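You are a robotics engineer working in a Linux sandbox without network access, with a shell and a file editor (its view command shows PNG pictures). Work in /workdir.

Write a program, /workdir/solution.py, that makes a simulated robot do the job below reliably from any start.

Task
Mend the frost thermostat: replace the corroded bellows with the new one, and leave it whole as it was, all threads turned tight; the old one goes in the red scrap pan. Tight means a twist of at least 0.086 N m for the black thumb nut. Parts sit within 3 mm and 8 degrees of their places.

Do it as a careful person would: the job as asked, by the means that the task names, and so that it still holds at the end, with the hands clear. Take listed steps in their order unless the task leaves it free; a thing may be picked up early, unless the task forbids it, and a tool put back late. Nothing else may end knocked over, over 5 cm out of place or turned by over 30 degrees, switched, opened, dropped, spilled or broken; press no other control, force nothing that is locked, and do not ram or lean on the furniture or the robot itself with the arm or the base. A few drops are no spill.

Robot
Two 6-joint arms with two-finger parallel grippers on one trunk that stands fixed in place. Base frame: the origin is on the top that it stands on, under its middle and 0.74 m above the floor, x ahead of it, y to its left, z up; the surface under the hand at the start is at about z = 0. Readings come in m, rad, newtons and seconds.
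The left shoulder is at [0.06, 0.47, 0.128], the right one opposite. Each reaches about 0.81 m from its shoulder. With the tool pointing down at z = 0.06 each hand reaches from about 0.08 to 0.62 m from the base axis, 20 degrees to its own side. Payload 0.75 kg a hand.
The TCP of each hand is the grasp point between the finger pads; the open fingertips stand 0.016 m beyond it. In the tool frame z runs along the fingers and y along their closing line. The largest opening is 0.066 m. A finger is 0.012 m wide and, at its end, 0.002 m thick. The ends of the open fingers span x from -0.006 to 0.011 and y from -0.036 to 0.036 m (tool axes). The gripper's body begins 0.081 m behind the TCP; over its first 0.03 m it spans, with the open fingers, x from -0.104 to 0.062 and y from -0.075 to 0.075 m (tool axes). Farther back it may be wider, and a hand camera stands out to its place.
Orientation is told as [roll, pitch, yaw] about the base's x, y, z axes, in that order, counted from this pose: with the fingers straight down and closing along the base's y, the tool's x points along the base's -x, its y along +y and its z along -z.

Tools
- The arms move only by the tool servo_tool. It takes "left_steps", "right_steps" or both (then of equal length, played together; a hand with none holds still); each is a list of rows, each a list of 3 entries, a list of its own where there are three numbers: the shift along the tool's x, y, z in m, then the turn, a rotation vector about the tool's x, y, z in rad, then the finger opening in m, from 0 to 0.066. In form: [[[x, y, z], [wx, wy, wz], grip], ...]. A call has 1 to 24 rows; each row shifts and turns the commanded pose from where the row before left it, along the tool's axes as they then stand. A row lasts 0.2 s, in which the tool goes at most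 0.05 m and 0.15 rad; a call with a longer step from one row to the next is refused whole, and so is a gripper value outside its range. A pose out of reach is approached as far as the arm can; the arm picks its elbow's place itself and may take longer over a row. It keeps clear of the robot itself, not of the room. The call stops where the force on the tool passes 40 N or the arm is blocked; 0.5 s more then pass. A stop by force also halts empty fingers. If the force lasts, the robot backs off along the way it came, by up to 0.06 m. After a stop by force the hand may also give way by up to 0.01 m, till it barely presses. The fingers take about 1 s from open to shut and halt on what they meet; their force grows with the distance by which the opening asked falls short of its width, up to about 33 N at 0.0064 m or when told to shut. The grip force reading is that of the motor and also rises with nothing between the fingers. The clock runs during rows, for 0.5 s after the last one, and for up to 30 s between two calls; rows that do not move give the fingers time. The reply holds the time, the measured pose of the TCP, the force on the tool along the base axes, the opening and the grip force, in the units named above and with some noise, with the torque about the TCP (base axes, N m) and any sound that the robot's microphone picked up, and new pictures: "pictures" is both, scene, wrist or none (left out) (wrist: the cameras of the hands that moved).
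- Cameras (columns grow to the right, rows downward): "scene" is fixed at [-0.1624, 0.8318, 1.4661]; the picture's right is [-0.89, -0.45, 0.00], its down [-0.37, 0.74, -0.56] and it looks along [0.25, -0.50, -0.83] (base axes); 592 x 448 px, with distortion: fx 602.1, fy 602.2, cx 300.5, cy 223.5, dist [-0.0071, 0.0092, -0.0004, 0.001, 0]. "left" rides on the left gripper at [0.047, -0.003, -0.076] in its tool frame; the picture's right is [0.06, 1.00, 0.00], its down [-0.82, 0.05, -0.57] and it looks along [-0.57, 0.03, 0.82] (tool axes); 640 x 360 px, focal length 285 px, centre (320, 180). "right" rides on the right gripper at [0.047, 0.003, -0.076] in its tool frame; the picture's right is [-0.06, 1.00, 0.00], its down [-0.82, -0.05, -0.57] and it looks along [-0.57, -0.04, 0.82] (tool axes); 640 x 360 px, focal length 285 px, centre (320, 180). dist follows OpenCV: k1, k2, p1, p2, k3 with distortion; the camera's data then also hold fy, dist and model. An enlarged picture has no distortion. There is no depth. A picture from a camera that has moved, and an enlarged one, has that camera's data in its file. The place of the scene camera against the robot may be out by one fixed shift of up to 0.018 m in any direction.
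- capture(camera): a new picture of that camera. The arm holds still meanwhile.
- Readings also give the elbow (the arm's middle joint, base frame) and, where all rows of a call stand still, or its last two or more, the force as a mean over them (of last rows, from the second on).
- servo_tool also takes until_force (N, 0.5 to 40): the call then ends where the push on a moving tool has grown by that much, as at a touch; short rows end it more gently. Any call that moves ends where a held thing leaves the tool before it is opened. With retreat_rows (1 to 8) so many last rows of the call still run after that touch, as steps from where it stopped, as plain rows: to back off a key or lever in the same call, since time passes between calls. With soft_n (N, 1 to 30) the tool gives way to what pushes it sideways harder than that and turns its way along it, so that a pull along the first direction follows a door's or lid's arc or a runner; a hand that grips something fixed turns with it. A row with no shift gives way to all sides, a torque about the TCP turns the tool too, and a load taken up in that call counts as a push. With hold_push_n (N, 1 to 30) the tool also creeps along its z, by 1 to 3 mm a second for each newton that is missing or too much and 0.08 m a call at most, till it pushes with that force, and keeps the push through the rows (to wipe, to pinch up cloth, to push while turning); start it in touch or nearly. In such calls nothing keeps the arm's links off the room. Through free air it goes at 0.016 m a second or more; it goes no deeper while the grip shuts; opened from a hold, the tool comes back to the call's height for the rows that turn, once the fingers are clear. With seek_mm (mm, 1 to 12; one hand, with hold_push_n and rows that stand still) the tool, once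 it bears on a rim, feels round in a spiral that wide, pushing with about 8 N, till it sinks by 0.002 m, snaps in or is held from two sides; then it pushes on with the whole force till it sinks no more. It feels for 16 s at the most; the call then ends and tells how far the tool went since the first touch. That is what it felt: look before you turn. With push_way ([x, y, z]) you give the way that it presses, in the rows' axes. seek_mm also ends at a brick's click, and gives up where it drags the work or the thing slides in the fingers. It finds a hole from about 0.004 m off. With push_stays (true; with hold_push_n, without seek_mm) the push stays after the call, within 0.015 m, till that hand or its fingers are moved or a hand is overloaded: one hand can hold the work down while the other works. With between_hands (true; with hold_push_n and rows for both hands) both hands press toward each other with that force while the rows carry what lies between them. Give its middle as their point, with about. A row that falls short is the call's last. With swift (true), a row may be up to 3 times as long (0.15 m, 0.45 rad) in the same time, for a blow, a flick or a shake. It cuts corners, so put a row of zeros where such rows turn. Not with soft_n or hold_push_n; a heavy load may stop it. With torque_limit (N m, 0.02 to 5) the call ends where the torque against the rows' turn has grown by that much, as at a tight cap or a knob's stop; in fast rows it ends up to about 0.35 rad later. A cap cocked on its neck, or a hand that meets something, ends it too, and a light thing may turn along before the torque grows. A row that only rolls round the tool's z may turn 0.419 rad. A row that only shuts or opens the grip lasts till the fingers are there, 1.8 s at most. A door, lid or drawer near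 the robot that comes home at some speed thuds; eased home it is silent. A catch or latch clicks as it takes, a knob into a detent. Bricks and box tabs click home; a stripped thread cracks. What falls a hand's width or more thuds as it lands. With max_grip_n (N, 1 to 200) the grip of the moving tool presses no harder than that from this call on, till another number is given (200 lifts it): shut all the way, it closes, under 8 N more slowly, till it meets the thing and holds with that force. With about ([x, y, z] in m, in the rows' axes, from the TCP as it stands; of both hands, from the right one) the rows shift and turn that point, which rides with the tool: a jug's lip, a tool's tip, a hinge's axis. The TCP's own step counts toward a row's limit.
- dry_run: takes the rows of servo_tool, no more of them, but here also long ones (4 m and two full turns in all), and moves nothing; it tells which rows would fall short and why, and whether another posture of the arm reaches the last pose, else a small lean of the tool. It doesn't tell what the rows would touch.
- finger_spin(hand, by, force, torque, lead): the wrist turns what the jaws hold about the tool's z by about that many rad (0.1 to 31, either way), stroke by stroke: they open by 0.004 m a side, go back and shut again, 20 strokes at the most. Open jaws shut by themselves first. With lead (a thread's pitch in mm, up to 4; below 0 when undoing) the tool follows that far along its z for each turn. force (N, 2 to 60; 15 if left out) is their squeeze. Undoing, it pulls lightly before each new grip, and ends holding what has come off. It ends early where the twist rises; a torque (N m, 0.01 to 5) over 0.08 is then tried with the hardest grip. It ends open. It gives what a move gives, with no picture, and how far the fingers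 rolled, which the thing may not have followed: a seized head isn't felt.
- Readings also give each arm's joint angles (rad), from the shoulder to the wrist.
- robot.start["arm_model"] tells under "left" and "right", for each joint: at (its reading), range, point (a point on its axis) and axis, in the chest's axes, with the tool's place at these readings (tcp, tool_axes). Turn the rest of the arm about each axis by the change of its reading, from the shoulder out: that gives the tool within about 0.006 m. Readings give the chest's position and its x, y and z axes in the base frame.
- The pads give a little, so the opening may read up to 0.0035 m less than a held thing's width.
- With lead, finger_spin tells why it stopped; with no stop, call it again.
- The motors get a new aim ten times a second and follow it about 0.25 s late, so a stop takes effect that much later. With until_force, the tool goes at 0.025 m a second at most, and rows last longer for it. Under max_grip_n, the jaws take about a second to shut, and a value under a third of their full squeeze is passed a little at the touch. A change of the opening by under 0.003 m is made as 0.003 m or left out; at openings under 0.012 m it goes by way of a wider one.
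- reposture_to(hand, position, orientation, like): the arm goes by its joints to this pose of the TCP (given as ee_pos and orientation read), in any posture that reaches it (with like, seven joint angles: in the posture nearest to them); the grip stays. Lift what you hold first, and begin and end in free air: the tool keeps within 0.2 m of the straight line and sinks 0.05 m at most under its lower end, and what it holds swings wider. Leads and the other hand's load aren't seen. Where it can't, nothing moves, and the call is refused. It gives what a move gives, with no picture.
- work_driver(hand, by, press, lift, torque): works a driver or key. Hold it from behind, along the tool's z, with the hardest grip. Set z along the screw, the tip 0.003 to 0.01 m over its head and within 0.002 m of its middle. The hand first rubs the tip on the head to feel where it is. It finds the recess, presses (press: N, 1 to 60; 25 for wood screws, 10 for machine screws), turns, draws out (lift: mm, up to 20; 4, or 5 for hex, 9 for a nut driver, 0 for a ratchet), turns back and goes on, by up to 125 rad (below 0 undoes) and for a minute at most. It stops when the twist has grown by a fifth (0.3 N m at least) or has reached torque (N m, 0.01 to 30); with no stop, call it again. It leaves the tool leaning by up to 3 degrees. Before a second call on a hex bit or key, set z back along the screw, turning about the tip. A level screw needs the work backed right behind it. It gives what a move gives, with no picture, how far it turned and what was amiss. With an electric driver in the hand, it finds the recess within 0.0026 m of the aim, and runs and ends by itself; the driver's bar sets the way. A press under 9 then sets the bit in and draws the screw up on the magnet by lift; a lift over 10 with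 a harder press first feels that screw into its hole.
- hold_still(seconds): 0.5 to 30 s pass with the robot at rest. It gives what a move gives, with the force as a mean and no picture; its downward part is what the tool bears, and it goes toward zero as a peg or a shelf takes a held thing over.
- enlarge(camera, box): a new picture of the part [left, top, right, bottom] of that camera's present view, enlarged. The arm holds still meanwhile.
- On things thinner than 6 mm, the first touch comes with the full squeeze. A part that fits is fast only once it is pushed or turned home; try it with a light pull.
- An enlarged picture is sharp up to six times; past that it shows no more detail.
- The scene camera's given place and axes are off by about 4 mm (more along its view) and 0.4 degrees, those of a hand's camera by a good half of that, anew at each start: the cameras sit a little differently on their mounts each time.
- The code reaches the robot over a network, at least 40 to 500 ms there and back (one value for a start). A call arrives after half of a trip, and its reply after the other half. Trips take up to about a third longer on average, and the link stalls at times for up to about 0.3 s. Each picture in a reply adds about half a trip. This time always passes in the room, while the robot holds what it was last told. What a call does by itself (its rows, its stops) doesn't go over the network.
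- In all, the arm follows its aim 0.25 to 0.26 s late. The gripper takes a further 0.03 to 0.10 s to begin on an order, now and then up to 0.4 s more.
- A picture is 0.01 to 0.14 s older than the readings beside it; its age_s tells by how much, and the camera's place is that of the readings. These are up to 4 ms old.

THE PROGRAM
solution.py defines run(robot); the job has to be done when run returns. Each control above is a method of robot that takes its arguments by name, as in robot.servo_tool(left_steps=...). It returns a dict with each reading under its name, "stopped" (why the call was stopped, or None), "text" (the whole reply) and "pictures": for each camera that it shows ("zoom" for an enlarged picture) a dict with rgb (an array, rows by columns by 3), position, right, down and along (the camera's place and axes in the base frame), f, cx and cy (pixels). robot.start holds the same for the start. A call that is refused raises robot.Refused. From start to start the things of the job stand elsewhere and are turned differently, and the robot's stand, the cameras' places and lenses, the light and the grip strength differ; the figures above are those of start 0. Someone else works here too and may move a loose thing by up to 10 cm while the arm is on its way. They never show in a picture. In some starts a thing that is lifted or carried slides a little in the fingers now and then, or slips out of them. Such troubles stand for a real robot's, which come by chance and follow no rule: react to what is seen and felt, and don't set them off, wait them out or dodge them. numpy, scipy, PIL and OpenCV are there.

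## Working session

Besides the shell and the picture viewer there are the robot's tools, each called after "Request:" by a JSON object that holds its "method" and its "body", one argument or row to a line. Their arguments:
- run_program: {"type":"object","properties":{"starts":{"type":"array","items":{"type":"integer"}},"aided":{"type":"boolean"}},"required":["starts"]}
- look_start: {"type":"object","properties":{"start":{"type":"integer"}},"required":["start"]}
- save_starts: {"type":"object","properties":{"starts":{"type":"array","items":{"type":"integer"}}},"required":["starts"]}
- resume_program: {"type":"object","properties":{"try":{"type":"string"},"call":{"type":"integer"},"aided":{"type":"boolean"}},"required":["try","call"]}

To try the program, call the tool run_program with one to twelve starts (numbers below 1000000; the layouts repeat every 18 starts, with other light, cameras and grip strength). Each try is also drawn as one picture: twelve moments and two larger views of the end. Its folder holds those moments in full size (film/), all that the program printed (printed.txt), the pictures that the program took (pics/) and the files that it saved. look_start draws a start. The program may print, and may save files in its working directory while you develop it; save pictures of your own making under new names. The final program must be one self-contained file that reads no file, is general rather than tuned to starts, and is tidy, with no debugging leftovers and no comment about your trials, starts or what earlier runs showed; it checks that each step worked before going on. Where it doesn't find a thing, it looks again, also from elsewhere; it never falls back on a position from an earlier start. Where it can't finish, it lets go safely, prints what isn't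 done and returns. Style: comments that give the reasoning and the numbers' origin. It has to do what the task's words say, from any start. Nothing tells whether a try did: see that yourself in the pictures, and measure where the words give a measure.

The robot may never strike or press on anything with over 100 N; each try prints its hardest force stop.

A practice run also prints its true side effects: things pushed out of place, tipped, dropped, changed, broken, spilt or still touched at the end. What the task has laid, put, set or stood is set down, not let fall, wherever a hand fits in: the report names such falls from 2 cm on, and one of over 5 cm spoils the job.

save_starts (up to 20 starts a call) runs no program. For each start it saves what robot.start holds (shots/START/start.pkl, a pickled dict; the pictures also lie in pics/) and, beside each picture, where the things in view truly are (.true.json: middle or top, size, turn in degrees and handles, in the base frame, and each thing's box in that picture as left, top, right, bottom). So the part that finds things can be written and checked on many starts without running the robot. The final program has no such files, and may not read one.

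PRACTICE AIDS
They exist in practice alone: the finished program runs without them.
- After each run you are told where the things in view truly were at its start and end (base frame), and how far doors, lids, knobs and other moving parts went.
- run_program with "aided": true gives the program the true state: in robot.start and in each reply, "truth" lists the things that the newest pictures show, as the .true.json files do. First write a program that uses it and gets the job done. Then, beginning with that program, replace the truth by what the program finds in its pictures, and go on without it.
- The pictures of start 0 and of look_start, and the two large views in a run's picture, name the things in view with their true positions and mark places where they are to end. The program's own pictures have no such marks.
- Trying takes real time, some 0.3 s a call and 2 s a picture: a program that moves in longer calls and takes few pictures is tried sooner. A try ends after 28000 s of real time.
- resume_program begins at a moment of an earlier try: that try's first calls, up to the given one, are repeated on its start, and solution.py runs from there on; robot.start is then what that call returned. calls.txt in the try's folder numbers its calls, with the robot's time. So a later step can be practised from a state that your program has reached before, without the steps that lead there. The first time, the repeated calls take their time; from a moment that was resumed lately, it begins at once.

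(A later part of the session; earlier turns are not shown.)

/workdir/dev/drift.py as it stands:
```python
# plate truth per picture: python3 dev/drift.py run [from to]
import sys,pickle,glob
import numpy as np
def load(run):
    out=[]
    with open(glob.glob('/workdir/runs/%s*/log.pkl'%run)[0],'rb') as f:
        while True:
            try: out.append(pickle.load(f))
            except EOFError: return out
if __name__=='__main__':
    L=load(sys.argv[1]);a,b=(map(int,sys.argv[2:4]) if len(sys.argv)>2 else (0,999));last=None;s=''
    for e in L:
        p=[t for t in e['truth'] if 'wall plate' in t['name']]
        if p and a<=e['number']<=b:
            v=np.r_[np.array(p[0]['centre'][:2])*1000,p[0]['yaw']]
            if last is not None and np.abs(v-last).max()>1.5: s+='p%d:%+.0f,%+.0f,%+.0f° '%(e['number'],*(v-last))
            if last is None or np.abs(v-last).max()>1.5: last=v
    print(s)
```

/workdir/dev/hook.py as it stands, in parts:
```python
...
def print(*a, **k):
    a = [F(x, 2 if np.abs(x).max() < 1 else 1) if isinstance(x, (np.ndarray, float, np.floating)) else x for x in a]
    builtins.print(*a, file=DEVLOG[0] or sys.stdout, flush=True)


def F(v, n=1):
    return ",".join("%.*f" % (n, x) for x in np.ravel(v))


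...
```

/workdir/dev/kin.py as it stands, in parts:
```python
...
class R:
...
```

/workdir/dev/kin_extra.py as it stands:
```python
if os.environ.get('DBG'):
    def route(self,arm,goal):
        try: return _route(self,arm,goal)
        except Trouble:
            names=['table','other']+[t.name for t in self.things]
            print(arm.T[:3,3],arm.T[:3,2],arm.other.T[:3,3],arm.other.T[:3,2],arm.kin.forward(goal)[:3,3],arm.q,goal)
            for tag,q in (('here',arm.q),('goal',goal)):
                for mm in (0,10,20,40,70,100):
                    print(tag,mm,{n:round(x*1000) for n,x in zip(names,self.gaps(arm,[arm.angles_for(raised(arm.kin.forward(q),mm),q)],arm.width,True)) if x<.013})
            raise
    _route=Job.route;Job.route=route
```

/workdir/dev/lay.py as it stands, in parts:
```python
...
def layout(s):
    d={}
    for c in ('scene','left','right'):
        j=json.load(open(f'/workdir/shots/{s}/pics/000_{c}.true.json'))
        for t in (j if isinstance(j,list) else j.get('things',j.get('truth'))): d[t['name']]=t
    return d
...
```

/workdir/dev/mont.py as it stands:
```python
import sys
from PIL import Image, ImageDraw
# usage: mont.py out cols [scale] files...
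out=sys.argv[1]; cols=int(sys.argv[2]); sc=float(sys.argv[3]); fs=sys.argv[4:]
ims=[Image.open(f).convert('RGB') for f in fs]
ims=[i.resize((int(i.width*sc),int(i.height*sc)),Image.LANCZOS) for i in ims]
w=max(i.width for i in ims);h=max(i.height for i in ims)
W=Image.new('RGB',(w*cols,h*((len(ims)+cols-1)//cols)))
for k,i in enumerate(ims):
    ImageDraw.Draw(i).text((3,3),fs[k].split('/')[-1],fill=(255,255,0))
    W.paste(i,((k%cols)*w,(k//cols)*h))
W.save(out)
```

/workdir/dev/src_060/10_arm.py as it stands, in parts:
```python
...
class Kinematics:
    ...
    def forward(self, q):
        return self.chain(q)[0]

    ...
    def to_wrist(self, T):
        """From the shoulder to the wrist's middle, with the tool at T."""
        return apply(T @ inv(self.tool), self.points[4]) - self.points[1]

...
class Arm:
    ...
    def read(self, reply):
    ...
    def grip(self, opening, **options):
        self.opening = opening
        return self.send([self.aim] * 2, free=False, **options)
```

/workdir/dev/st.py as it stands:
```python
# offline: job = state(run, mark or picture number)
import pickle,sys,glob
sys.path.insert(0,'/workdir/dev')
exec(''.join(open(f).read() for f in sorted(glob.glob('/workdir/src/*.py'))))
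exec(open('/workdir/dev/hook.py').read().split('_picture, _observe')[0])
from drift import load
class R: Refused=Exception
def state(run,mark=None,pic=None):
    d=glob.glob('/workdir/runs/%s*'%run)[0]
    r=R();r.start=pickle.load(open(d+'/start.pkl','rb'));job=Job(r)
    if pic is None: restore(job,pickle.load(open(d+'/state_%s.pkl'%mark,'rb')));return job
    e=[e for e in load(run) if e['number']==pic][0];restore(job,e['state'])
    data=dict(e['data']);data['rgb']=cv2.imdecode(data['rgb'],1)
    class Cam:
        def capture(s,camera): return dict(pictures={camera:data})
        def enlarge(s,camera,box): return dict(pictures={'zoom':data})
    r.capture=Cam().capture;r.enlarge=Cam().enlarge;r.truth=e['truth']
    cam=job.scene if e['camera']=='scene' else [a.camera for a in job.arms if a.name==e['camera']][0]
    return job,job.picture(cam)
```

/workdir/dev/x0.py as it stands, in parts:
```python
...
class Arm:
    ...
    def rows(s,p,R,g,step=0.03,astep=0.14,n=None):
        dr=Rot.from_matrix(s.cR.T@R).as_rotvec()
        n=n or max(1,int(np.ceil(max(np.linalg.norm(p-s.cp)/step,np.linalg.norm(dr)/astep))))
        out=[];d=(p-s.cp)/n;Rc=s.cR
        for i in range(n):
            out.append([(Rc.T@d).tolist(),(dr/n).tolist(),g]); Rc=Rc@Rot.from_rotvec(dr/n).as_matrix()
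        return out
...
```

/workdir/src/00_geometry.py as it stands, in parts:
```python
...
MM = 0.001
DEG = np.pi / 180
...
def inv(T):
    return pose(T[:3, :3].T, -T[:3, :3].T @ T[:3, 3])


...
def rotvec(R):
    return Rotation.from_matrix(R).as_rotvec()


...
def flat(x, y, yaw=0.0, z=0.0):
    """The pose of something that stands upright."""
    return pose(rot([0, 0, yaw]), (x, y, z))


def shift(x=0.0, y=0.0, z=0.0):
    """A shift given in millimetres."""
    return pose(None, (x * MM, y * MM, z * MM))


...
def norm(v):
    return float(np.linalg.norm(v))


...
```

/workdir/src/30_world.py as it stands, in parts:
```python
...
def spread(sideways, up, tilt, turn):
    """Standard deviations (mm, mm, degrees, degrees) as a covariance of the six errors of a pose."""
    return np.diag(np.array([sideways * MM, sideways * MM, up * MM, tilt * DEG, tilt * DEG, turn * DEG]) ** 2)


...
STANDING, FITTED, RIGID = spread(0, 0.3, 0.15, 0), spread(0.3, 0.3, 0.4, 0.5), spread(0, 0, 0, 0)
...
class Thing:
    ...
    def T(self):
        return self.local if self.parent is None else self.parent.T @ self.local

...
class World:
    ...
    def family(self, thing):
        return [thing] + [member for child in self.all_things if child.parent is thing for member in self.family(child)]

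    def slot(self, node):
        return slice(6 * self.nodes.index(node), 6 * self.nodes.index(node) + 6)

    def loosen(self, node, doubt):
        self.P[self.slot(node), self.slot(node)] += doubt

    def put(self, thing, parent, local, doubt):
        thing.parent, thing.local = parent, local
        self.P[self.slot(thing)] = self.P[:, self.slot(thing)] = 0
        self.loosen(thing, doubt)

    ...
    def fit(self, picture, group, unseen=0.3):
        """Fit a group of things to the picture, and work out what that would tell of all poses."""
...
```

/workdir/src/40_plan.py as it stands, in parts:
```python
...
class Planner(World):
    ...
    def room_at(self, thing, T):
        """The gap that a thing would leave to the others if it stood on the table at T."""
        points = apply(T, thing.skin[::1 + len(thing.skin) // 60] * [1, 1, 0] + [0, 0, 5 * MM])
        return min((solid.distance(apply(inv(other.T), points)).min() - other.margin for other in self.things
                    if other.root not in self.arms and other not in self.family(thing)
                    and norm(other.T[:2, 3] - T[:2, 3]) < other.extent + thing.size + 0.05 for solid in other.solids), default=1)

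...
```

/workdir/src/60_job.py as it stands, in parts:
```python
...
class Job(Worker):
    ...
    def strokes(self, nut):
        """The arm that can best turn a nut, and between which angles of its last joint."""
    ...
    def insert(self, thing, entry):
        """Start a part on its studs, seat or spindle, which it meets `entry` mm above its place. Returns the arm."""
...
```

View /workdir/runs/062_start205/v_103_right.jpg

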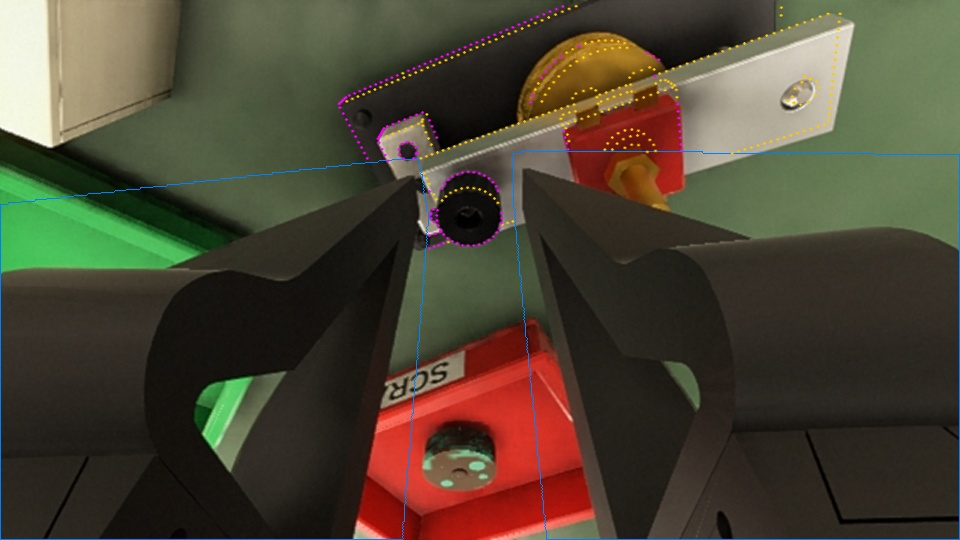

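```bash
cd /workdir && export OMP_NUM_THREADS=1 && cat > /tmp/t.py <<'E'
exec(open('/workdir/dev/st.py').read())
for n in (99,103,105,113):
  for what in ('none','plate','parts','arm','tilt','arm+plate','all'):
    job,p=state('062_start205',pic=n); arm=p.camera.parent
    if what in('plate','arm+plate','all'): job.loosen(job.plate,spread(3,0,0,3))
    if what in('parts','all'):
        for t in (job.bridge,job.new): job.loosen(t,spread(1,0.7,1,1))
    if what in('arm','arm+plate','all'): job.loosen(arm,np.diag(np.array([.2,.3,.3,1,1,1])*DEG)**2)
    if what=='tilt': job.loosen(job.plate,spread(2,1,1.5,2))
    f=job.fit(p,job.family(job.plate),0.8)
    print(n,what,'%.2f'%f.share,'arm',f.errors[job.slot(arm)]/DEG,'plate',f.errors[job.slot(job.plate)]/[MM,MM,MM,DEG,DEG,DEG],'bridge',f.errors[job.slot(job.bridge)]/[MM,MM,MM,DEG,DEG,DEG])
  print('bridge local',(inv(job.bridge.home)@job.bridge.local)[:3,3]/MM,rotvec(job.bridge.local[:3,:3])/DEG,'plate',job.plate.T[:3,3]/MM,rotvec(job.plate.T[:3,:3])/DEG)
  print([t for t in job.robot.truth if 'bridge' in t['name'] or 'plate' in t['name']])
E
python3 /tmp/t.py
```

```text
99 none 0.52 arm 0.01,-0.02,0.05,0.02,0.03,0.04 plate 0.04,0.17,-0.00,0.00,-0.00,-0.10 bridge 0.12,0.02,-0.01,0.04,-0.00,-0.04
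99 plate 0.67 arm -0.04,0.06,0.07,0.09,-0.13,-0.02 plate 0.54,0.37,-0.00,-0.01,-0.02,-0.97 bridge 0.23,-0.13,0.14,-0.04,-0.23,-0.32
99 parts 0.71 arm -0.00,-0.01,0.05,0.03,0.00,-0.01 plate -0.03,0.21,-0.00,0.01,-0.01,-0.13 bridge 1.1,-0.2,1.1,0.1,-0.6,-1.5
99 arm 0.69 arm -0.06,0.06,0.26,0.33,-0.21,-0.85 plate -0.04,0.22,-0.00,-0.01,-0.01,-0.05 bridge 0.16,-0.09,0.12,-0.02,-0.20,-0.30
99 tilt 0.73 arm -0.02,0.01,0.03,0.04,-0.04,-0.00 plate 0.7,0.5,1.6,-0.3,-0.4,-0.8 bridge 0.17,-0.08,0.10,-0.02,-0.18,-0.31
99 arm+plate 0.71 arm -0.03,0.14,0.15,0.35,-0.52,-0.01 plate -0.7,1.5,0.0,-0.0,-0.0,-0.9 bridge 0.16,-0.07,0.09,-0.01,-0.16,-0.28
99 all 0.72 arm -0.04,0.01,0.02,0.36,0.08,-0.05 plate -0.99,-0.07,-0.00,0.00,-0.00,-0.37 bridge 1.1,-0.2,1.0,0.3,-0.4,-1.4
bridge local -0.31,0.48,-0.09 -0.10,-0.10,-0.11 plate 340.3,-86.0,0.1 -0.1,-0.0,-42.4
[{'name': 'thermostat wall plate', 'centre': [0.339, -0.087, 0.025], 'size': [0.124, 0.056, 0.049], 'yaw': -43.0, 'tilt': 0, 'foot_top_z': [0.0, 0.049]}, {'name': 'switch bridge', 'centre': [0.344, -0.094, 0.054], 'size': [0.094, 0.024, 0.035], 'yaw': -43.0, 'tilt': 7, 'foot_top_z': [0.035, 0.073]}]
103 none 0.61 arm -0.02,0.01,-0.00,0.00,-0.02,0.10 plate -0.02,0.05,-0.00,0.00,-0.01,0.23 bridge 0.07,0.05,-0.02,0.02,0.01,0.01
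103 plate 0.62 arm -0.01,0.01,0.01,0.01,-0.01,0.00 plate -0.13,0.06,-0.00,-0.00,-0.00,0.62 bridge 0.07,0.03,0.00,0.03,-0.01,-0.04
103 parts 0.69 arm -0.03,0.01,-0.01,0.02,-0.01,0.05 plate -0.15,-0.09,-0.00,0.01,-0.01,0.13 bridge 0.6,0.1,1.0,0.1,-2.0,-0.6
103 arm 0.67 arm -0.37,-0.00,0.29,0.78,-0.44,-0.36 plate -0.06,0.07,-0.00,0.01,-0.01,-0.02 bridge 0.00,-0.04,0.10,-0.03,-0.14,-0.15
103 tilt 0.64 arm -0.00,0.02,0.02,0.01,-0.00,0.01 plate 0.4,-0.2,1.6,-0.5,-1.3,0.3 bridge 0.01,-0.02,0.07,0.01,-0.08,-0.15
103 arm+plate 0.65 arm -0.1,0.1,0.1,1.0,-0.8,0.1 plate -3.6,1.7,-0.0,0.0,-0.0,-0.3 bridge 0.00,-0.02,0.07,0.01,-0.10,-0.15
103 all 0.68 arm -0.09,0.01,0.01,0.66,-0.02,-0.00 plate -2.2,-0.6,-0.0,0.0,-0.0,0.3 bridge 0.4,0.3,1.1,0.2,-1.3,-0.9
bridge local 0.11,0.34,0.07 -0.19,-0.47,-0.63 plate 341.9,-86.7,0.1 -0.1,-0.0,-43.4
[{'name': 'thermostat wall plate', 'centre': [0.34, -0.088, 0.025], 'size': [0.124, 0.056, 0.049], 'yaw': -43.0, 'tilt': 0, 'foot_top_z': [0.0, 0.049]}, {'name': 'switch bridge', 'centre': [0.344, -0.094, 0.054], 'size': [0.094, 0.024, 0.035], 'yaw': -43.0, 'tilt': 8, 'foot_top_z': [0.033, 0.075]}]
105 none 0.59 arm -0.00,-0.01,-0.01,0.02,0.01,-0.02 plate 0.03,-0.07,-0.00,0.00,-0.00,-0.04 bridge 0.02,0.02,0.02,0.03,-0.03,-0.07
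105 plate 0.59 arm -0.01,-0.01,-0.00,0.02,0.01,-0.01 plate 0.09,-0.10,-0.00,0.00,-0.00,-0.10 bridge 0.02,0.02,0.02,0.03,-0.02,-0.06
105 parts 0.62 arm -0.01,-0.01,-0.01,0.02,0.02,-0.01 plate 0.01,-0.11,-0.00,0.01,-0.00,-0.02 bridge -0.11,0.37,0.66,0.12,0.09,-0.57
105 arm 0.60 arm -0.06,-0.03,0.03,0.16,-0.04,-0.19 plate -0.00,-0.03,-0.00,0.00,-0.00,-0.01 bridge 0.02,0.03,0.01,0.03,-0.02,-0.05
105 tilt 0.61 arm -0.00,0.00,-0.00,0.01,0.02,-0.01 plate 0.26,-0.20,0.10,-0.13,-0.32,-0.06 bridge 0.00,0.03,0.02,0.02,0.00,-0.05
105 arm+plate 0.62 arm -0.03,-0.01,-0.00,0.26,-0.14,-0.01 plate -0.75,0.31,-0.00,0.00,-0.00,-0.18 bridge 0.00,0.03,0.02,0.01,0.00,-0.05
105 all 0.60 arm -0.02,-0.06,-0.07,0.15,0.43,-0.11 plate -0.3,-1.7,-0.0,0.0,-0.0,-0.0 bridge 0.34,0.55,0.66,0.13,-0.04,-0.46
bridge local 0.18,0.39,0.04 -0.16,-0.51,-0.67 plate 341.3,-86.1,0.1 -0.1,-0.0,-43.1
[{'name': 'thermostat wall plate', 'centre': [0.339, -0.087, 0.025], 'size': [0.124, 0.056, 0.049], 'yaw': -44.0, 'tilt': 0, 'foot_top_z': [0.0, 0.049]}, {'name': 'switch bridge', 'centre': [0.343, -0.094, 0.054], 'size': [0.094, 0.024, 0.035], 'yaw': -44.0, 'tilt': 9, 'foot_top_z': [0.032, 0.076]}]
113 none 0.51 arm -0.06,0.02,-0.00,-0.02,-0.01,0.08 plate -0.16,0.40,0.01,-0.01,0.00,0.04 bridge 0.01,0.02,-0.04,0.01,0.00,0.01
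113 plate 0.63 arm -0.00,-0.03,-0.00,0.01,0.02,-0.01 plate -1.6,-0.9,-0.0,0.0,-0.0,-1.2 bridge -0.03,-0.05,0.08,-0.07,0.00,-0.01
113 parts 0.78 arm -0.08,0.01,-0.02,-0.02,0.11,-0.00 plate -0.29,-0.19,-0.01,0.02,-0.01,-0.12 bridge -0.6,-1.8,-0.2,2.0,-0.7,-0.3
113 arm 0.57 arm -0.06,-0.09,-0.07,-0.23,0.21,0.18 plate -0.01,-0.05,-0.00,0.00,-0.00,-0.01 bridge 0.02,0.03,-0.01,0.01,-0.00,-0.00
113 tilt 0.74 arm -0.00,-0.00,0.00,-0.01,0.03,-0.02 plate -1.4,-0.8,-1.0,1.5,-0.4,-1.0 bridge -0.02,-0.06,0.10,0.09,0.04,0.01
113 arm+plate 0.70 arm -0.06,-0.07,-0.10,0.12,0.62,-0.33 plate -1.4,-3.0,-0.0,0.0,-0.0,-1.1 bridge -0.02,-0.05,0.08,-0.01,0.02,-0.01
113 all 0.73 arm -0.04,-0.09,-0.07,0.04,0.49,-0.11 plate -1.1,-1.6,-0.0,0.0,-0.0,-0.0 bridge -0.0,-1.8,0.1,1.5,-0.7,-0.4
bridge local 0.12,0.26,0.27 -0.22,-0.72,-0.64 plate 347.2,-97.7,0.1 0.2,-0.2,-42.8
[{'name': 'thermostat wall plate', 'centre': [0.344, -0.098, 0.025], 'size': [0.124, 0.056, 0.049], 'yaw': -44.0, 'tilt': 0, 'foot_top_z': [0.0, 0.049]}, {'name': 'switch bridge', 'centre': [0.348, -0.103, 0.054], 'size': [0.094, 0.024, 0.035], 'yaw': -44.0, 'tilt': 7, 'foot_top_z': [0.032, 0.076]}]
```

```bash
cd /workdir && export OMP_NUM_THREADS=1 && cat > /tmp/t.py <<'E'
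import sys; sys.path.insert(0,'/workdir/dev')
from drift import load
for run,lo in (('062_start205',88),('062_start202',88),('062_start204',88)):
  print(run)
  line=''
  for e in load(run):
    if e['number']>=lo:
        b=[t for t in e['truth'] if 'bridge' in t['name']]; n=[t for t in e['truth'] if 'nut' in t['name'] and t['centre'][2]>0.03]; p=[t for t in e['truth'] if 'plate' in t['name']]
        if b: line+='%d:t%s z%.0f p%s n%s | '%(e['number'],b[0]['tilt'],b[0]['centre'][2]*1000,p[0]['tilt'] if p else '', ','.join('%.0f'%(t['centre'][2]*1000) for t in n))
  print(line)
E
python3 /tmp/t.py; python3 dev/mont.py /tmp/m.jpg 2 0.7 runs/062_start205/v_09[6-9]_right.jpg
```

```text
062_start205
88:t1 z74 p0 n | 89:t0 z75 p0 n | 90:t1 z64 p0 n | 91:t0 z51 p0 n | 92:t0 z51 p0 n | 93:t0 z51 p0 n | 94:t0 z51 p0 n60 | 95:t0 z51 p0 n64 | 96:t0 z51 p0 n54 | 97:t7 z54 p0 n51 | 98:t7 z54 p0 n50 | 99:t7 z54 p0 n50 | 100:t8 z54 p0 n50 | 101:t8 z54 p0 n50 | 102:t8 z54 p0 n49 | 103:t8 z54 p0 n49 | 104:t9 z54 p0 n48 | 105:t9 z54 p0 n48 | 106:t9 z54 p0 n48 | 107:t9 z54 p0 n48 | 108:t9 z54 p0 n48 | 109:t9 z54 p0 n48 | 110:t9 z54 p0 n48 | 111:t9 z54 p0 n48 | 112:t7 z54 p0 n48 | 113:t7 z54 p0 n48 | 114:t7 z54 p0 n48 | 115:t7 z54 p0 n48 | 116:t7 z54 p0 n48 | 117:t7 z54 p0 n48 | 118:t7 z54 p0 n48 | 119:t7 z54 p0 n48 | 120:t4 z53 p0 n47 | 121:t4 z53 p0 n47 | 122:t0 z51 p0 n46 | 123:t0 z51 p0 n46 | 124:t0 z50 p0 n46 | 125:t0 z50 p0 n46 | 126:t0 z50 p0 n46 | 127:t0 z51 p0 n46 | 128:t0 z51 p0 n46 | 129:t0 z51 p0 n46 | 130:t0 z51 p0 n46 | 131:t0 z51 p0 n46 | 132:t0 z51 p0 n46 | 133:t0 z51 p0 n46,64 | 134:t0 z51 p0 n46,64 | 135:t0 z50 p0 n46,51 | 136:t0 z50 p0 n46,50 | 137:t0 z51 p0 n46,50 | 138:t0 z50 p0 n46,50 | 139:t0 z51 p0 n46,50 | 140:t0 z50 p0 n46,49 | 141:t0 z51 p0 n46,49 | 142:t0 z50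 p0 n46,48 | 143:t0 z51 p0 n46,48 | 144:t0 z50 p0 n46,48 | 145:t0 z51 p0 n46,48 | 146:t0 z50 p0 n46,47 | 147:t0 z51 p0 n46,47 | 148:t0 z50 p0 n46,46 | 149:t0 z51 p0 n46,46 | 150:t0 z50 p0 n46,46 | 151:t0 z50 p0 n46,46 | 152:t0 z50 p0 n46,46 | 153:t0 z50 p0 n46,46 | 154:t0 z50 p0 n46,46 | 155:t0 z50 p0 n46,46 | 156:t0 z50 p0 n46,46 | 157:t0 z50 p0 n46,46 | 158:t0 z50 p0 n46,46 | 159:t0 z50 p0 n46,46 | 160:t0 z50 p0 n46,46 | 161:t0 z50 p0 n46,46 | 162:t0 z50 p0 n46,46 | 163:t0 z50 p0 n46,46 | 164:t0 z50 p0 n46,46 | 165:t0 z50 p0 n46,46 | 166:t0 z50 p0 n46,46 | 167:t0 z50 p0 n46,46 | 168:t0 z50 p0 n46,46 | 169:t0 z50 p0 n46,46 | 170:t0 z50 p0 n46,46 | 
062_start202
88:t1 z60 p0 n | 89:t0 z51 p0 n | 90:t0 z51 p0 n | 91:t0 z51 p0 n | 92:t0 z51 p0 n59 | 93:t0 z51 p0 n62 | 94:t0 z51 p0 n51 | 95:t0 z51 p0 n50 | 96:t0 z51 p0 n50 | 97:t0 z51 p0 n50 | 98:t0 z51 p0 n50 | 99:t0 z51 p0 n49 | 100:t0 z51 p0 n49 | 101:t0 z51 p0 n48 | 102:t0 z51 p0 n48 | 103:t0 z51 p0 n48 | 104:t0 z51 p0 n48 | 105:t0 z51 p0 n47 | 106:t0 z51 p0 n47 | 107:t0 z51 p0 n46 | 108:t0 z51 p0 n46 | 109:t0 z50 p0 n46 | 110:t0 z50 p0 n46 | 111:t0 z50 p0 n46 | 112:t0 z51 p0 n46 | 113:t0 z51 p0 n46 | 114:t0 z51 p0 n46 | 115:t0 z51 p0 n | 116:t0 z51 p0 n | 117:t0 z51 p0 n46,63 | 118:t0 z51 p0 n46,62 | 119:t0 z50 p0 n46,51 | 120:t0 z50 p0 n46,50 | 121:t0 z51 p0 n50 | 122:t0 z50 p0 n46,50 | 123:t0 z51 p0 n50 | 124:t0 z50 p0 n46,49 | 125:t0 z51 p0 n49 | 126:t0 z50 p0 n46,48 | 127:t0 z51 p0 n48 | 128:t0 z50 p0 n46,48 | 129:t0 z51 p0 n48 | 130:t0 z50 p0 n46,47 | 131:t0 z51 p0 n47 | 132:t0 z50 p0 n46,46 | 133:t0 z51 p0 n46 | 134:t0 z50 p0 n46,46 | 135:t0 z50 p0 n46,46 | 136:t0 z51 p0 n46 | 137:t0 z51 p0 n46 | 138:t0 z50 p0 n46 | 141:t0 z50 p0 n46 | 143:t0 z50 p0 n | 144:t0 z50 p0 n | 145:t0 z50 p0 n | 
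062_start204
88:t0 z51 p0 n | 89:t0 z51 p0 n | 90:t0 z51 p0 n | 91:t0 z51 p0 n62 | 92:t0 z51 p0 n62 | 93:t0 z51 p0 n51 | 94:t0 z51 p0 n50 | 95:t0 z51 p0 n50 | 96:t0 z51 p0 n50 | 97:t0 z51 p0 n50 | 98:t0 z51 p0 n49 | 99:t0 z51 p0 n49 | 100:t0 z51 p0 n48 | 101:t0 z51 p0 n48 | 102:t0 z51 p0 n48 | 103:t0 z51 p0 n48 | 104:t0 z51 p0 n47 | 105:t0 z51 p0 n47 | 106:t0 z51 p0 n46 | 107:t0 z51 p0 n46 | 108:t0 z50 p0 n46 | 109:t0 z50 p0 n46 | 110:t0 z50 p0 n46 | 111:t0 z51 p0 n46 | 112:t0 z50 p0 n46 | 113:t0 z51 p0 n46 | 114:t0 z51 p0 n46 | 115:t0 z51 p0 n46 | 116:t0 z51 p0 n46 | 117:t0 z51 p0 n46,64 | 118:t0 z51 p0 n46,64 | 119:t0 z50 p0 n46,51 | 120:t0 z50 p0 n46,50 | 121:t0 z51 p0 n46,51 | 122:t0 z50 p0 n46,50 | 123:t0 z51 p0 n46,50 | 124:t0 z50 p0 n46,49 | 125:t0 z51 p0 n46,49 | 126:t0 z50 p0 n46,48 | 127:t0 z51 p0 n46,48 | 128:t0 z50 p0 n46,48 | 129:t0 z51 p0 n46,48 | 130:t0 z50 p0 n46,47 | 131:t0 z51 p0 n46,47 | 132:t0 z50 p0 n46,46 | 133:t0 z51 p0 n46,46 | 134:t0 z50 p0 n46,46 | 135:t0 z50 p0 n46,46 | 136:t0 z50 p0 n46,46 | 137:t0 z50 p0 n46,46 | 138:t0 z50 p0 n46,46 | 139:t0 z50 p0 n46,46 | 140:t0 z50 p0 n46,46 | 141:t0 z50 p0 n46,46 | 142:t0 z50 p0 n46,46 | 143:t0 z50 p0 n46 | 144:t0 z50 p0 n46 | 145:t0 z50 p0 n46 | 146:t0 z50 p0 n | 147:t0 z50 p0 n | 148:t0 z50 p0 n | 149:t0 z50 p0 n | 150:t0 z50 p0 n | 151:t0 z50 p0 n | 152:t0 z50 p0 n | 
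```

View /tmp/m.jpg

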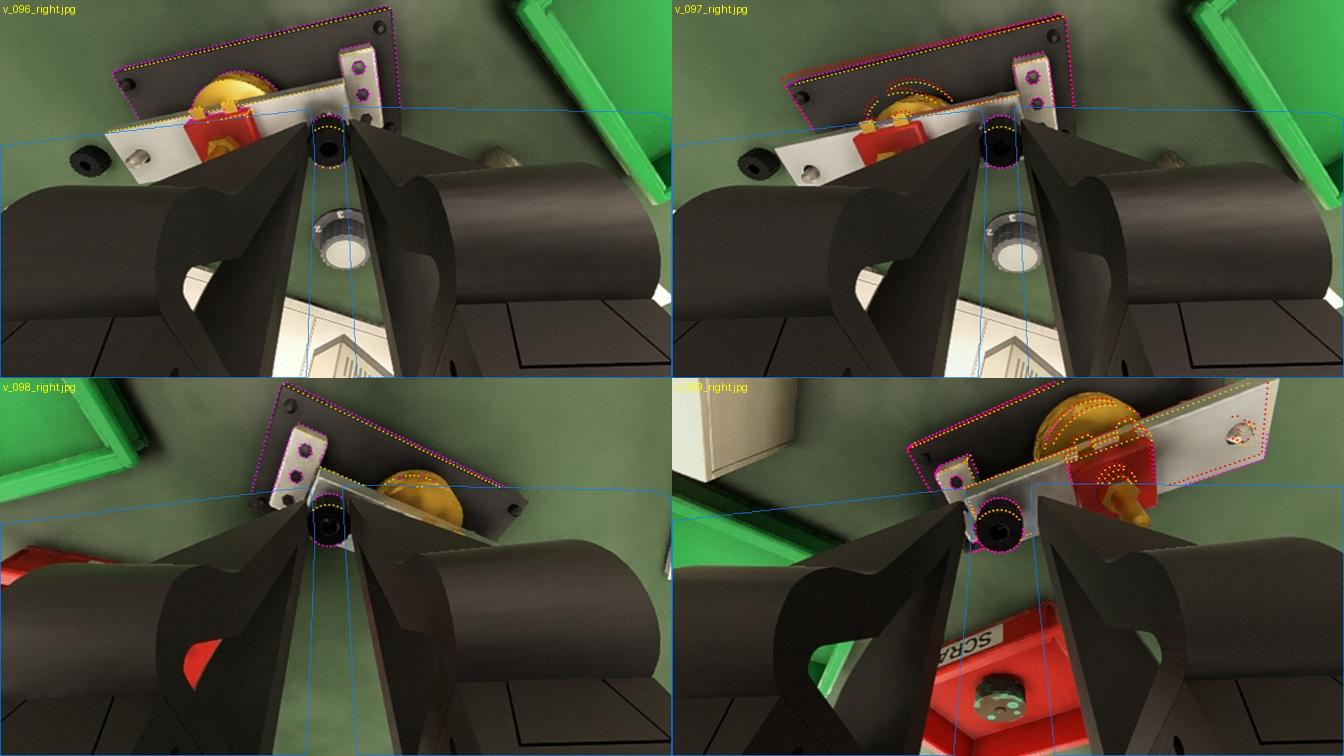

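```bash
cd /workdir && export OMP_NUM_THREADS=1 && cat > /tmp/t.py <<'E'
exec(open('/workdir/dev/st.py').read())
for run in ('062_start200','062_start202','062_start204','062_start205','059_start110','059_start119','059_start122'):
    job=state(run,2); rows={0:[],1:[]}
    for e in load(run):
        if e['camera']=='scene': continue
        i=int(e['camera']=='right'); s=e['state']['nodes'][i]; arm=job.arms[i]
        T=arm.kin.forward(s['q']); r=norm(arm.kin.to_wrist(T)[:2])
        rows[i].append(np.r_[r,s['ease']/DEG])
    for i in (0,1):
        a=np.array(rows[i]); line=''
        for lo,hi in ((0,.3),(.3,.42),(.42,.5),(.5,.55),(.55,.7)):
            m=(a[:,0]>=lo)&(a[:,0]<hi)
            line+=' | n%3d %5.1f %5.1f %5.1f'%(m.sum(),*np.median(a[m][:,[2,3,5]],0)) if m.sum() else ' | '+' '*22
        print(run[4:],'LR'[i],line)
E
python3 /tmp/t.py; grep -h come_down runs/062_*/dev.txt | awk '{print $2}' | tr '\n' ' '; echo; grep -h insert runs/062_*/dev.txt runs/059_*/dev.txt
```

```text
start200 L  | n 16  -0.7  -0.2   0.4 | n  9  -0.9   0.1   0.0 | n 33  -1.2   0.2  -0.3 | n 12  -1.1  -0.4   0.1 | n 11  -2.0   1.2  -1.2
start200 R  | n  1  -0.1  -0.4   0.1 | n  8  -0.6  -0.6   0.2 |                        | n  6  -1.4   0.3  -0.1 | n  3  -1.6   0.5   0.0
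start202 L  | n  4  -0.6  -0.8   0.4 | n 14  -1.1   0.1  -0.1 | n117  -1.4   0.3  -0.1 | n  8  -1.6   0.4  -0.4 |                       
start202 R  | n  1   0.4  -0.4   0.2 | n  2  -1.3  -0.0  -0.3 |                        | n  3  -0.9  -0.1  -0.1 | n  2  -1.1   0.2  -0.0
start204 L  | n  4  -0.3  -0.4  -0.3 | n  2  -0.1  -0.0   0.1 | n 53  -1.2  -0.0  -0.1 | n 17  -1.6  -0.3  -0.1 |                       
start204 R  | n  6  -0.0  -0.2   0.3 | n 12  -1.0  -0.0   0.0 | n 50  -1.2   0.2   0.1 | n  6  -1.2   0.0  -0.3 | n  1  -1.4   0.5  -0.2
start205 L  | n  1   0.4  -0.6  -0.0 | n  5  -0.8  -0.5   0.8 | n  2  -1.1   0.1  -0.2 | n  3  -0.8  -0.2  -0.0 | n  3  -1.1   0.1   0.1
start205 R  | n  1  -0.7  -0.2   0.4 | n 15  -1.5  -0.1   0.3 | n127  -1.7  -0.0   0.2 | n  9  -1.7   0.1   0.4 | n  3  -0.3  -0.7   0.1
start110 L  | n 20  -0.4  -0.0   0.3 | n  9  -0.8  -0.0   0.2 | n 37  -1.3  -0.1   0.1 | n 19  -1.1   0.1  -0.1 | n 20  -1.8   0.4  -0.3
start110 R  | n  1  -0.5  -0.2   0.1 | n 15  -0.6  -0.3   0.0 | n  7  -1.0   0.1  -0.3 | n  4  -1.4   0.0  -0.2 | n  4  -1.6   0.5   0.0
start119 L  | n  1   0.4  -1.0   0.8 | n 16  -0.9   0.0   0.4 | n 11  -1.0  -0.3   0.5 | n  4  -1.0  -0.2   0.1 | n  1  -1.5   0.4  -0.4
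start119 R  | n  8  -1.1  -0.3   0.4 | n  6  -1.2  -0.6   0.2 | n 59  -1.5  -0.1  -0.0 | n  1  -1.8   0.5  -0.6 |                       
start122 L  | n 13  -1.1  -0.2   0.2 | n 13  -1.1   0.1   0.0 | n 67  -1.3   0.2  -0.3 | n 13  -1.6   0.2  -0.1 |                       
start122 R  | n 10  -1.0  -0.4   0.8 | n  6  -1.0  -0.3   0.5 | n 11  -1.3   0.1   0.1 | n  3  -1.3  -0.3   0.1 |                       
-0.2,1.7,-3.4 2.4,-0.1,1.5 -0.9,0.3,-2.3 -0.16,0.21,-0.69 0.64,-0.90,-0.11 0.15,-0.99,-0.53 -0.96,0.01,0.10 0.23,0.03,0.17 0.3,0.5,-1.7 -0.67,-0.29,-0.11 0.12,-0.08,0.18 -0.3,0.1,-3.7 0.1,0.0,-1.4 -0.2,-0.8,-2.8 -0.5,0.1,-1.4 0.1,-0.1,2.0 -0.9,-0.1,-2.3 -0.1,-0.2,-1.2 -0.5,-2.0,-1.7 -0.5,-0.9,-1.3 0.15,0.02,0.14 -0.2,0.4,-1.2 -0.6,0.7,-3.2 -0.4,0.3,-1.2 0.2,-0.0,-1.4 -0.6,0.3,-1.0 0.2,0.6,-1.3 -0.1,0.9,-1.5 -0.57,-0.36,-0.11 0.42,0.33,-0.72 0.14,-0.40,-0.29 -0.1,-0.9,-1.0 -0.36,0.13,-0.75 -1.3,-0.4,-1.6 -0.62,0.72,0.00 0.3,-1.8,1.2 0.53,-0.38,-0.00 -1.4,-2.0,-2.4 -0.9,-1.7,-0.8 -1.1,-0.9,2.7 1.3,0.8,1.8 -0.9,-1.2,-2.5 -1.9,-0.9,-0.5 0.1,-0.4,3.8 0.5,0.4,-1.6 -0.7,-1.0,2.4 -0.34,-0.26,0.24 -0.62,0.50,-0.47 -1.6,-1.0,0.4 -0.51,-0.49,0.68 0.9,1.4,2.7 -0.8,-1.4,-3.7 0.6,-1.8,-1.1 0.6,-0.6,-1.8 -1.5,1.1,0.5 -1.0,-1.6,-3.8 0.0,-0.9,-1.9 -0.5,-1.5,-0.0 1.1,-0.0,1.3 
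   insert 0.02,0.02,0.84 -0.08,-0.26,0.29 F 0.8,-2.1,6.6
   insert 0.3,-0.2,8.6 -0.03,-0.05,-0.03 F 1.2,-2.6,4.0
   insert 0.2,-0.4,4.2 -0.09,-0.35,-0.20 F 3.3,-4.5,15.5
   insert -0.3,0.3,4.3 -0.06,-0.13,-0.12 F 1.1,0.3,9.3
   insert 0.2,-0.2,5.2 0.01,0.08,-0.06 F 1.9,-1.0,4.3
   insert -0.4,1.7,7.0 -4.3,1.4,1.9 F 1.4,-3.6,14.5
   insert -0.1,1.5,7.1 0.51,0.20,0.09 F 1.3,-3.2,7.4
   insert 0.2,1.3,1.3 0.56,-0.08,-0.01 F 2.6,-2.1,4.9
   insert -0.1,0.3,2.6 0.26,0.20,0.21 F 1.4,5.5,5.4
   insert -0.8,-1.0,14.4 -0.24,0.34,0.23 F 1.4,-5.2,11.8
   insert -0.4,-0.6,9.0 -0.21,0.24,0.15 F 1.3,-3.6,4.4
   insert 0.6,0.4,4.1 0.14,-0.14,-0.00 F 0.4,3.3,14.3
   insert 1.0,1.1,2.2 0.29,-0.08,-0.28 F 0.3,-2.3,7.7
   insert -0.0,0.7,4.4 0.02,-0.20,-0.03 F 0.4,-4.7,3.2
   insert 0.2,-0.0,8.3 0.07,-0.22,-0.09 F 2.4,5.8,18.2
   insert -0.1,-0.3,3.0 -0.04,0.41,-0.13 F 0.7,3.4,5.8
   insert 0.8,0.3,4.0 0.36,-0.46,0.04 F 0.4,3.3,8.2
   insert -0.1,-0.4,12.8 0.13,0.01,0.12 F 1.5,2.4,5.2
   insert 2.7,0.7,8.2 0.01,-0.22,-0.35 F 6.4,7.2,16.9
   insert -0.4,-0.2,4.9 0.2,-0.9,-1.5 F 0.3,-0.2,6.4
   insert -0.5,-0.5,4.4 0.10,0.04,0.25 F 5.8,5.8,11.1
   insert 1.0,0.5,4.5 0.29,0.02,-0.17 F 3.0,2.1,5.1
   insert -0.7,1.5,4.8 0.61,-0.08,0.12 F 2.2,2.8,5.9
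   insert 0.7,0.2,1.4 -0.04,-0.01,-0.05 F 1.1,-2.5,5.1
   insert 0.9,0.8,14.0 0.06,-0.16,-0.04 F 2.1,-4.3,16.3
   insert -0.6,-0.3,10.1 -0.10,0.00,-0.10 F 0.8,-2.3,5.3
```

```bash
cd /workdir && cat dev/kin.py | head -60; for r in runs/062_* runs/059_*; do echo $r; grep "stroke" $r/dev.txt | sed 's/.*strayed //' | awk '{split($1,a,","); printf "%.0f ", sqrt(a[1]^2+a[2]^2)}'; echo; done
```

```text
# kinematic dry run of the whole plan on the true layouts: python3 dev/kin.py 0 1 2 ...
import pickle,sys,os,time,traceback,glob
sys.path.insert(0,'/workdir/dev');from lay import layout
exec(''.join(open(f).read() for f in sorted(glob.glob('/workdir/src/*.py'))).replace(" print(\"  "," (lambda *a:0)(\"  "))
np.set_printoptions(precision=2,suppress=True,linewidth=200)
class R:
    Refused=Exception
def play(self,steps,end,**k):
    end=end[-1]
    self.aim=end;self.q=end-SAG;self.calls=getattr(self,'calls',0)+1;self.time+=.5+.2*len(steps)
    if self.opening>0:self.width=self.opening
Arm.play=play;Arm.learn_ease=lambda *a:None
def stride(self,*t,**k):
    self.calls=getattr(self,'calls',0)+1;self.q=t[-1];self.aim=self.q+SAG
    assert (np.abs(self.q-self.kin.limits.mean(1))<np.ptp(self.kin.limits,axis=1)/2).all(),self.q
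    if self.opening>0:self.width=self.opening
Arm.stride=stride;Arm.push=lambda *a,**k:None
def shut_on(self,arm,thing,grip): arm.opening=0;arm.width=grip.width;arm.hold=grip
Job.shut_on=shut_on;Job.search=lambda *a,**k:True;Job.observe=lambda *a,**k:True;Job.fit=lambda *a,**k:Fit(0,0,0,0,1.0)
PIC={}
def look(self,arm,*a,**k):
    if arm.name not in PIC: PIC[arm.name]=Picture(self.robot.start["pictures"][arm.name])
    return PIC[arm.name]
Job.look=look
Job.pull_off=lambda self,arm,thing:self.take(arm,thing)
def comes_away(self,arm,nut):
    self.take(arm,nut);self.rise(arm,12);return True
Job.comes_away=comes_away
_twist=Job.twist
def twist(self,arm,nut,angle,press,**k):
    _twist(self,arm,nut,angle,press,**k);return angle>0 and self.turns_up[nut]<0
Job.twist=twist
def push(self,force,*a,**k):
    if force[2]<-10:self.heard+='heard: snap'
Arm.push=push
LOG=[]
def wrapm(name,fmt):
    f=getattr(Job,name)
    def g(self,*a,**k):
        r=f(self,*a,**k);LOG.append(fmt(self,r,*a));return r
    setattr(Job,name,g)
tilt=lambda T:np.arccos(np.clip(-T[2,2],-1,1))/DEG
wrapm('two_holds',lambda s,r,lo,up,g,p,sp:'%s%s(%.0f) x%.0f t%.0f/%.0f'%(up.name[0],r[1].name[0].upper(),r[0],r[2][0,3]/MM,tilt(r[2]),tilt(r[3])) if r[1] else 'inf')
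wrapm('slide',lambda s,r,g:'SLIDE %s'%r)
wrapm('strokes',lambda s,r,*a:'n%s%.0f'%(r[0].name[0].upper(),(r[2]-r[1])/DEG))
wrapm('parking',lambda s,r,arm,th,near:'P%s%s%.0f'%(th.name[0],arm.name[0].upper(),norm(r[:2,3]-near)/MM))
wrapm('fetch',lambda s,r,th,g:'F%s%s t%.0f'%(th.name[0],r[0].name[0].upper(),tilt(r[0].T)))
exec(open('/workdir/dev/kin_extra.py').read())
for s in map(int,sys.argv[1:]):
    r=R();r.start=pickle.load(open(f'/workdir/shots/{s}/start.pkl','rb'));d=layout(s)
    if s%18!=10: d.update(layout(s%18+18))
    else: d['spares tray']=dict(centre=[-.006,.287],yaw=-57)
    job=Job(r);LOG.clear();t0=time.time()
    if 'new bellows' not in d: d['new bellows']=d.get('spares tray',dict(centre=[.2,-.25],yaw=0))
    if 'spares tray' not in d: d['spares tray']=d['new bellows']
    if 'scrap pan' not in d: d['scrap pan']=dict(centre=d['red scrap pan']['top'],yaw=d['red scrap pan']['yaw'])
    for th,n in ((job.plate,'vented cover'),(job.tray,'spares tray'),(job.pan,'scrap pan'),(job.leaflet,'leaflet'),(job.new,'new bellows')):
        if n in d: job.put(th,None,flat(*d[n]['centre'][:2],d[n]['yaw']*DEG)@shift(y=-30 if n=='leaflet' else 0,z=4 if th is job.new else 0),STANDING)
    for a in job.arms: a.stride(a.rest)
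    try:
runs/062_start200
4 4 4 4 4 4 4 3 6 8 5 2 8 15 0 0 
runs/062_start202
3 2 1 3 3 3 3 4 4 3 2 2 1 1 0 1 2 2 1 1 2 3 3 4 3 3 2 3 3 3 5 5 4 4 2 2 2 2 2 3 3 
runs/062_start204
4 4 4 3 3 3 3 4 4 7 7 7 7 7 7 6 5 4 2 2 2 3 3 4 5 5 5 5 5 6 5 5 4 4 4 4 3 3 2 2 2 3 
runs/062_start205
6 5 6 6 7 6 5 5 3 3 3 3 2 2 2 2 2 3 4 3 4 4 16 30 31 29 29 29 29 29 28 29 30 30 31 33 32 31 33 33 33 33 
runs/059_start110
1 1 1 2 2 3 4 5 6 5 3 3 4 1 0 1 1 1 
runs/059_start119
4 4 5 5 3 3 3 2 1 
runs/059_start122
1 1 2 2 0 0 1 1 1 2 1 1 1 1 1 1 1 0 
```

```bash
cd /workdir && export OMP_NUM_THREADS=1 && cat > /tmp/t.py <<'E'
import sys; sys.argv=sys.argv[:1]
exec(open('/workdir/dev/kin.py').read())
for s in range(18):
    r=R();r.start=pickle.load(open(f'/workdir/shots/{s}/start.pkl','rb'));d=layout(s)
    if s%18!=10: d.update(layout(s%18+18))
    else: d['spares tray']=dict(centre=[-.006,.287],yaw=-57)
    job=Job(r)
    if 'new bellows' not in d: d['new bellows']=d.get('spares tray',dict(centre=[.2,-.25],yaw=0))
    if 'spares tray' not in d: d['spares tray']=d['new bellows']
    if 'scrap pan' not in d: d['scrap pan']=dict(centre=d['red scrap pan']['top'],yaw=d['red scrap pan']['yaw'])
    for th,n in ((job.plate,'vented cover'),(job.tray,'spares tray'),(job.pan,'scrap pan'),(job.leaflet,'leaflet'),(job.new,'new bellows')):
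        if n in d: job.put(th,None,flat(*d[n]['centre'][:2],d[n]['yaw']*DEG)@shift(y=-30 if n=='leaflet' else 0,z=4 if th is job.new else 0),STANDING)
    for t in (job.cover,job.knob): t.parent=None; t.local=None
    line='%2d plate %s'%(s,job.plate.T[:2,3]/MM)
    for nut in job.nuts:
        arm,lo,hi=job.strokes(nut)
        line+='  %s %.0f st %s'%(arm.name[0],(hi-lo)/DEG,[int(norm(a.kin.to_wrist(nut.T@nut.grip.poses[0][1]))/MM) for a in job.arms])
    print(line,'room %.0f'%(job.room_at(job.plate,job.plate.T)/MM))
E
python3 /tmp/t.py; sed -n 60,100p dev/kin.py; cat dev/kin_extra.py
```

```text
 0 plate [130.   6.]  l 321 st [459, 525]  r 321 st [531, 459] room 25
 1 plate [ 259. -130.]  r 321 st [617, 429]  r 321 st [689, 398] room 62
 2 plate [369.  53.]  l 321 st [506, 633]  l 321 st [580, 605] room 46
 3 plate [317.   5.]  l 321 st [518, 573]  r 321 st [592, 531] room 52
 4 plate [346.  98.]  l 321 st [489, 675]  l 321 st [488, 609] room 37
 5 plate [334.  -6.]  l 321 st [541, 581]  r 321 st [601, 514] room 45
 6 plate [177. -27.]  r 321 st [545, 451]  l 321 st [502, 517] room 73
 7 plate [341. -87.]  r 321 st [610, 498]  r 321 st [681, 487] room 44
 8 plate [387.  -2.]  l 321 st [572, 614]  r 321 st [617, 543] room 56
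 9 plate [125. -53.]  r 321 st [570, 414]  l 321 st [501, 486] room 50
10 plate [93. 49.]  r 265 st [414, 565]  r 217 st [486, 492] room 15
11 plate [303. -76.]  r 321 st [593, 510]  r 321 st [642, 437] room 103
12 plate [176.  23.]  l 321 st [459, 551]  r 321 st [515, 480] room 38
13 plate [260. -99.]  r 321 st [588, 463]  r 321 st [662, 410] room 79
14 plate [287.  75.]  l 321 st [457, 634]  l 321 st [503, 560] room 80
15 plate [244. -35.]  r 321 st [543, 516]  r 321 st [572, 450] room 103
16 plate [ 289. -100.]  r 321 st [600, 478]  r 321 st [671, 420] room 84
17 plate [137. -24.]  r 321 st [528, 471]  l 217 st [503, 475] room 22
    try:
        for what,step in job.steps()[1:]: step()
    except Exception as e:
        LOG.append('!! %s: %s'%(what,e if isinstance(e,Trouble) else ' / '.join(l.strip() for l in traceback.format_exc().split('\n')[-4:])))
    print(s,'%.0fs'%(time.time()-t0),' | '.join(LOG),flush=True)
if os.environ.get('DBG'):
    def route(self,arm,goal):
        try: return _route(self,arm,goal)
        except Trouble:
            names=['table','other']+[t.name for t in self.things]
            print(arm.T[:3,3],arm.T[:3,2],arm.other.T[:3,3],arm.other.T[:3,2],arm.kin.forward(goal)[:3,3],arm.q,goal)
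            for tag,q in (('here',arm.q),('goal',goal)):
                for mm in (0,10,20,40,70,100):
                    print(tag,mm,{n:round(x*1000) for n,x in zip(names,self.gaps(arm,[arm.angles_for(raised(arm.kin.forward(q),mm),q)],arm.width,True)) if x<.013})
            raise
    _route=Job.route;Job.route=route
```

```bash
cd /workdir && export OMP_NUM_THREADS=1 && cat > /tmp/t.py <<'E'
exec(open('/workdir/dev/st.py').read())
for n in (97,99,101,103,105,111,113,119,121,123,130):
  line='%d'%n
  for what in ('family','plate','plate+nuts'):
   for unseen in (0.3,0.8):
    job,p=state('062_start205',pic=n); arm=p.camera.parent
    job.loosen(job.plate,spread(6,0,0,5))
    g=job.family(job.plate) if what=='family' else [job.plate]+[t for t in job.nuts if t.parent is job.plate and what!='plate']
    f=job.fit(p,g,unseen); line+='  %s %.2f'%(what[-4:],f.share)
   line+=' '+F(f.errors[job.slot(job.plate)][[0,1,5]]/[MM,MM,DEG])
  print(line)
E
python3 /tmp/t.py
```

```text
97  mily 0.82  mily 0.84 -0.3,2.8,1.6  late 0.95  late 0.99 -0.3,2.9,1.5  nuts 0.95  nuts 0.99 -0.3,2.9,1.5
99  mily 0.65  mily 0.67 0.5,0.3,-1.1  late 0.92  late 0.98 -0.1,0.6,-0.1  nuts 0.93  nuts 0.96 -0.2,0.6,-0.1
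101  mily 0.59  mily 0.60 0.5,0.0,-0.7  late 0.89  late 0.94 -0.1,0.7,0.3  nuts 0.91  nuts 0.95 -0.2,0.7,0.3
103  mily 0.61  mily 0.63 -0.1,0.1,0.6  late 0.92  late 0.97 -0.7,-0.2,0.5  nuts 0.95  nuts 0.99 -0.7,-0.2,0.5
105  mily 0.56  mily 0.58 0.1,-0.1,-0.1  late 0.83  late 0.90 -0.0,-0.4,-0.2  nuts 0.89  nuts 0.93 -0.2,-0.4,-0.2
111  mily 0.70  mily 0.71 -0.0,-0.7,-1.0  late 0.93  late 0.97 -0.3,0.2,-0.1  nuts 0.95  nuts 0.98 -0.2,0.2,-0.2
113  mily 0.53  mily 0.55 -1.4,1.5,1.9  late 0.83  late 0.89 -1.3,-0.0,-0.1  nuts 0.88  nuts 0.92 -1.4,0.1,-0.0
119  mily 0.80  mily 0.81 0.3,-1.1,-0.6  late 0.93  late 0.97 0.2,-0.1,-0.2  nuts 0.95  nuts 0.97 0.1,0.0,-0.3
121  mily 0.59  mily 0.62 -0.4,-1.1,-0.4  late 0.79  late 0.88 -0.0,-0.3,0.1  nuts 0.88  nuts 0.93 -0.1,-0.2,0.2
123  mily 0.81  mily 0.83 -0.8,0.5,-0.0  late 0.90  late 0.96 -0.4,-0.1,-1.2  nuts 0.93  nuts 0.96 -0.4,0.7,-0.5
130  mily 0.82  mily 0.85 0.5,-2.2,0.2  late 0.18  late 0.47 0.4,7.4,2.8  nuts 0.58  nuts 0.64 -0.2,-3.4,-2.9
```

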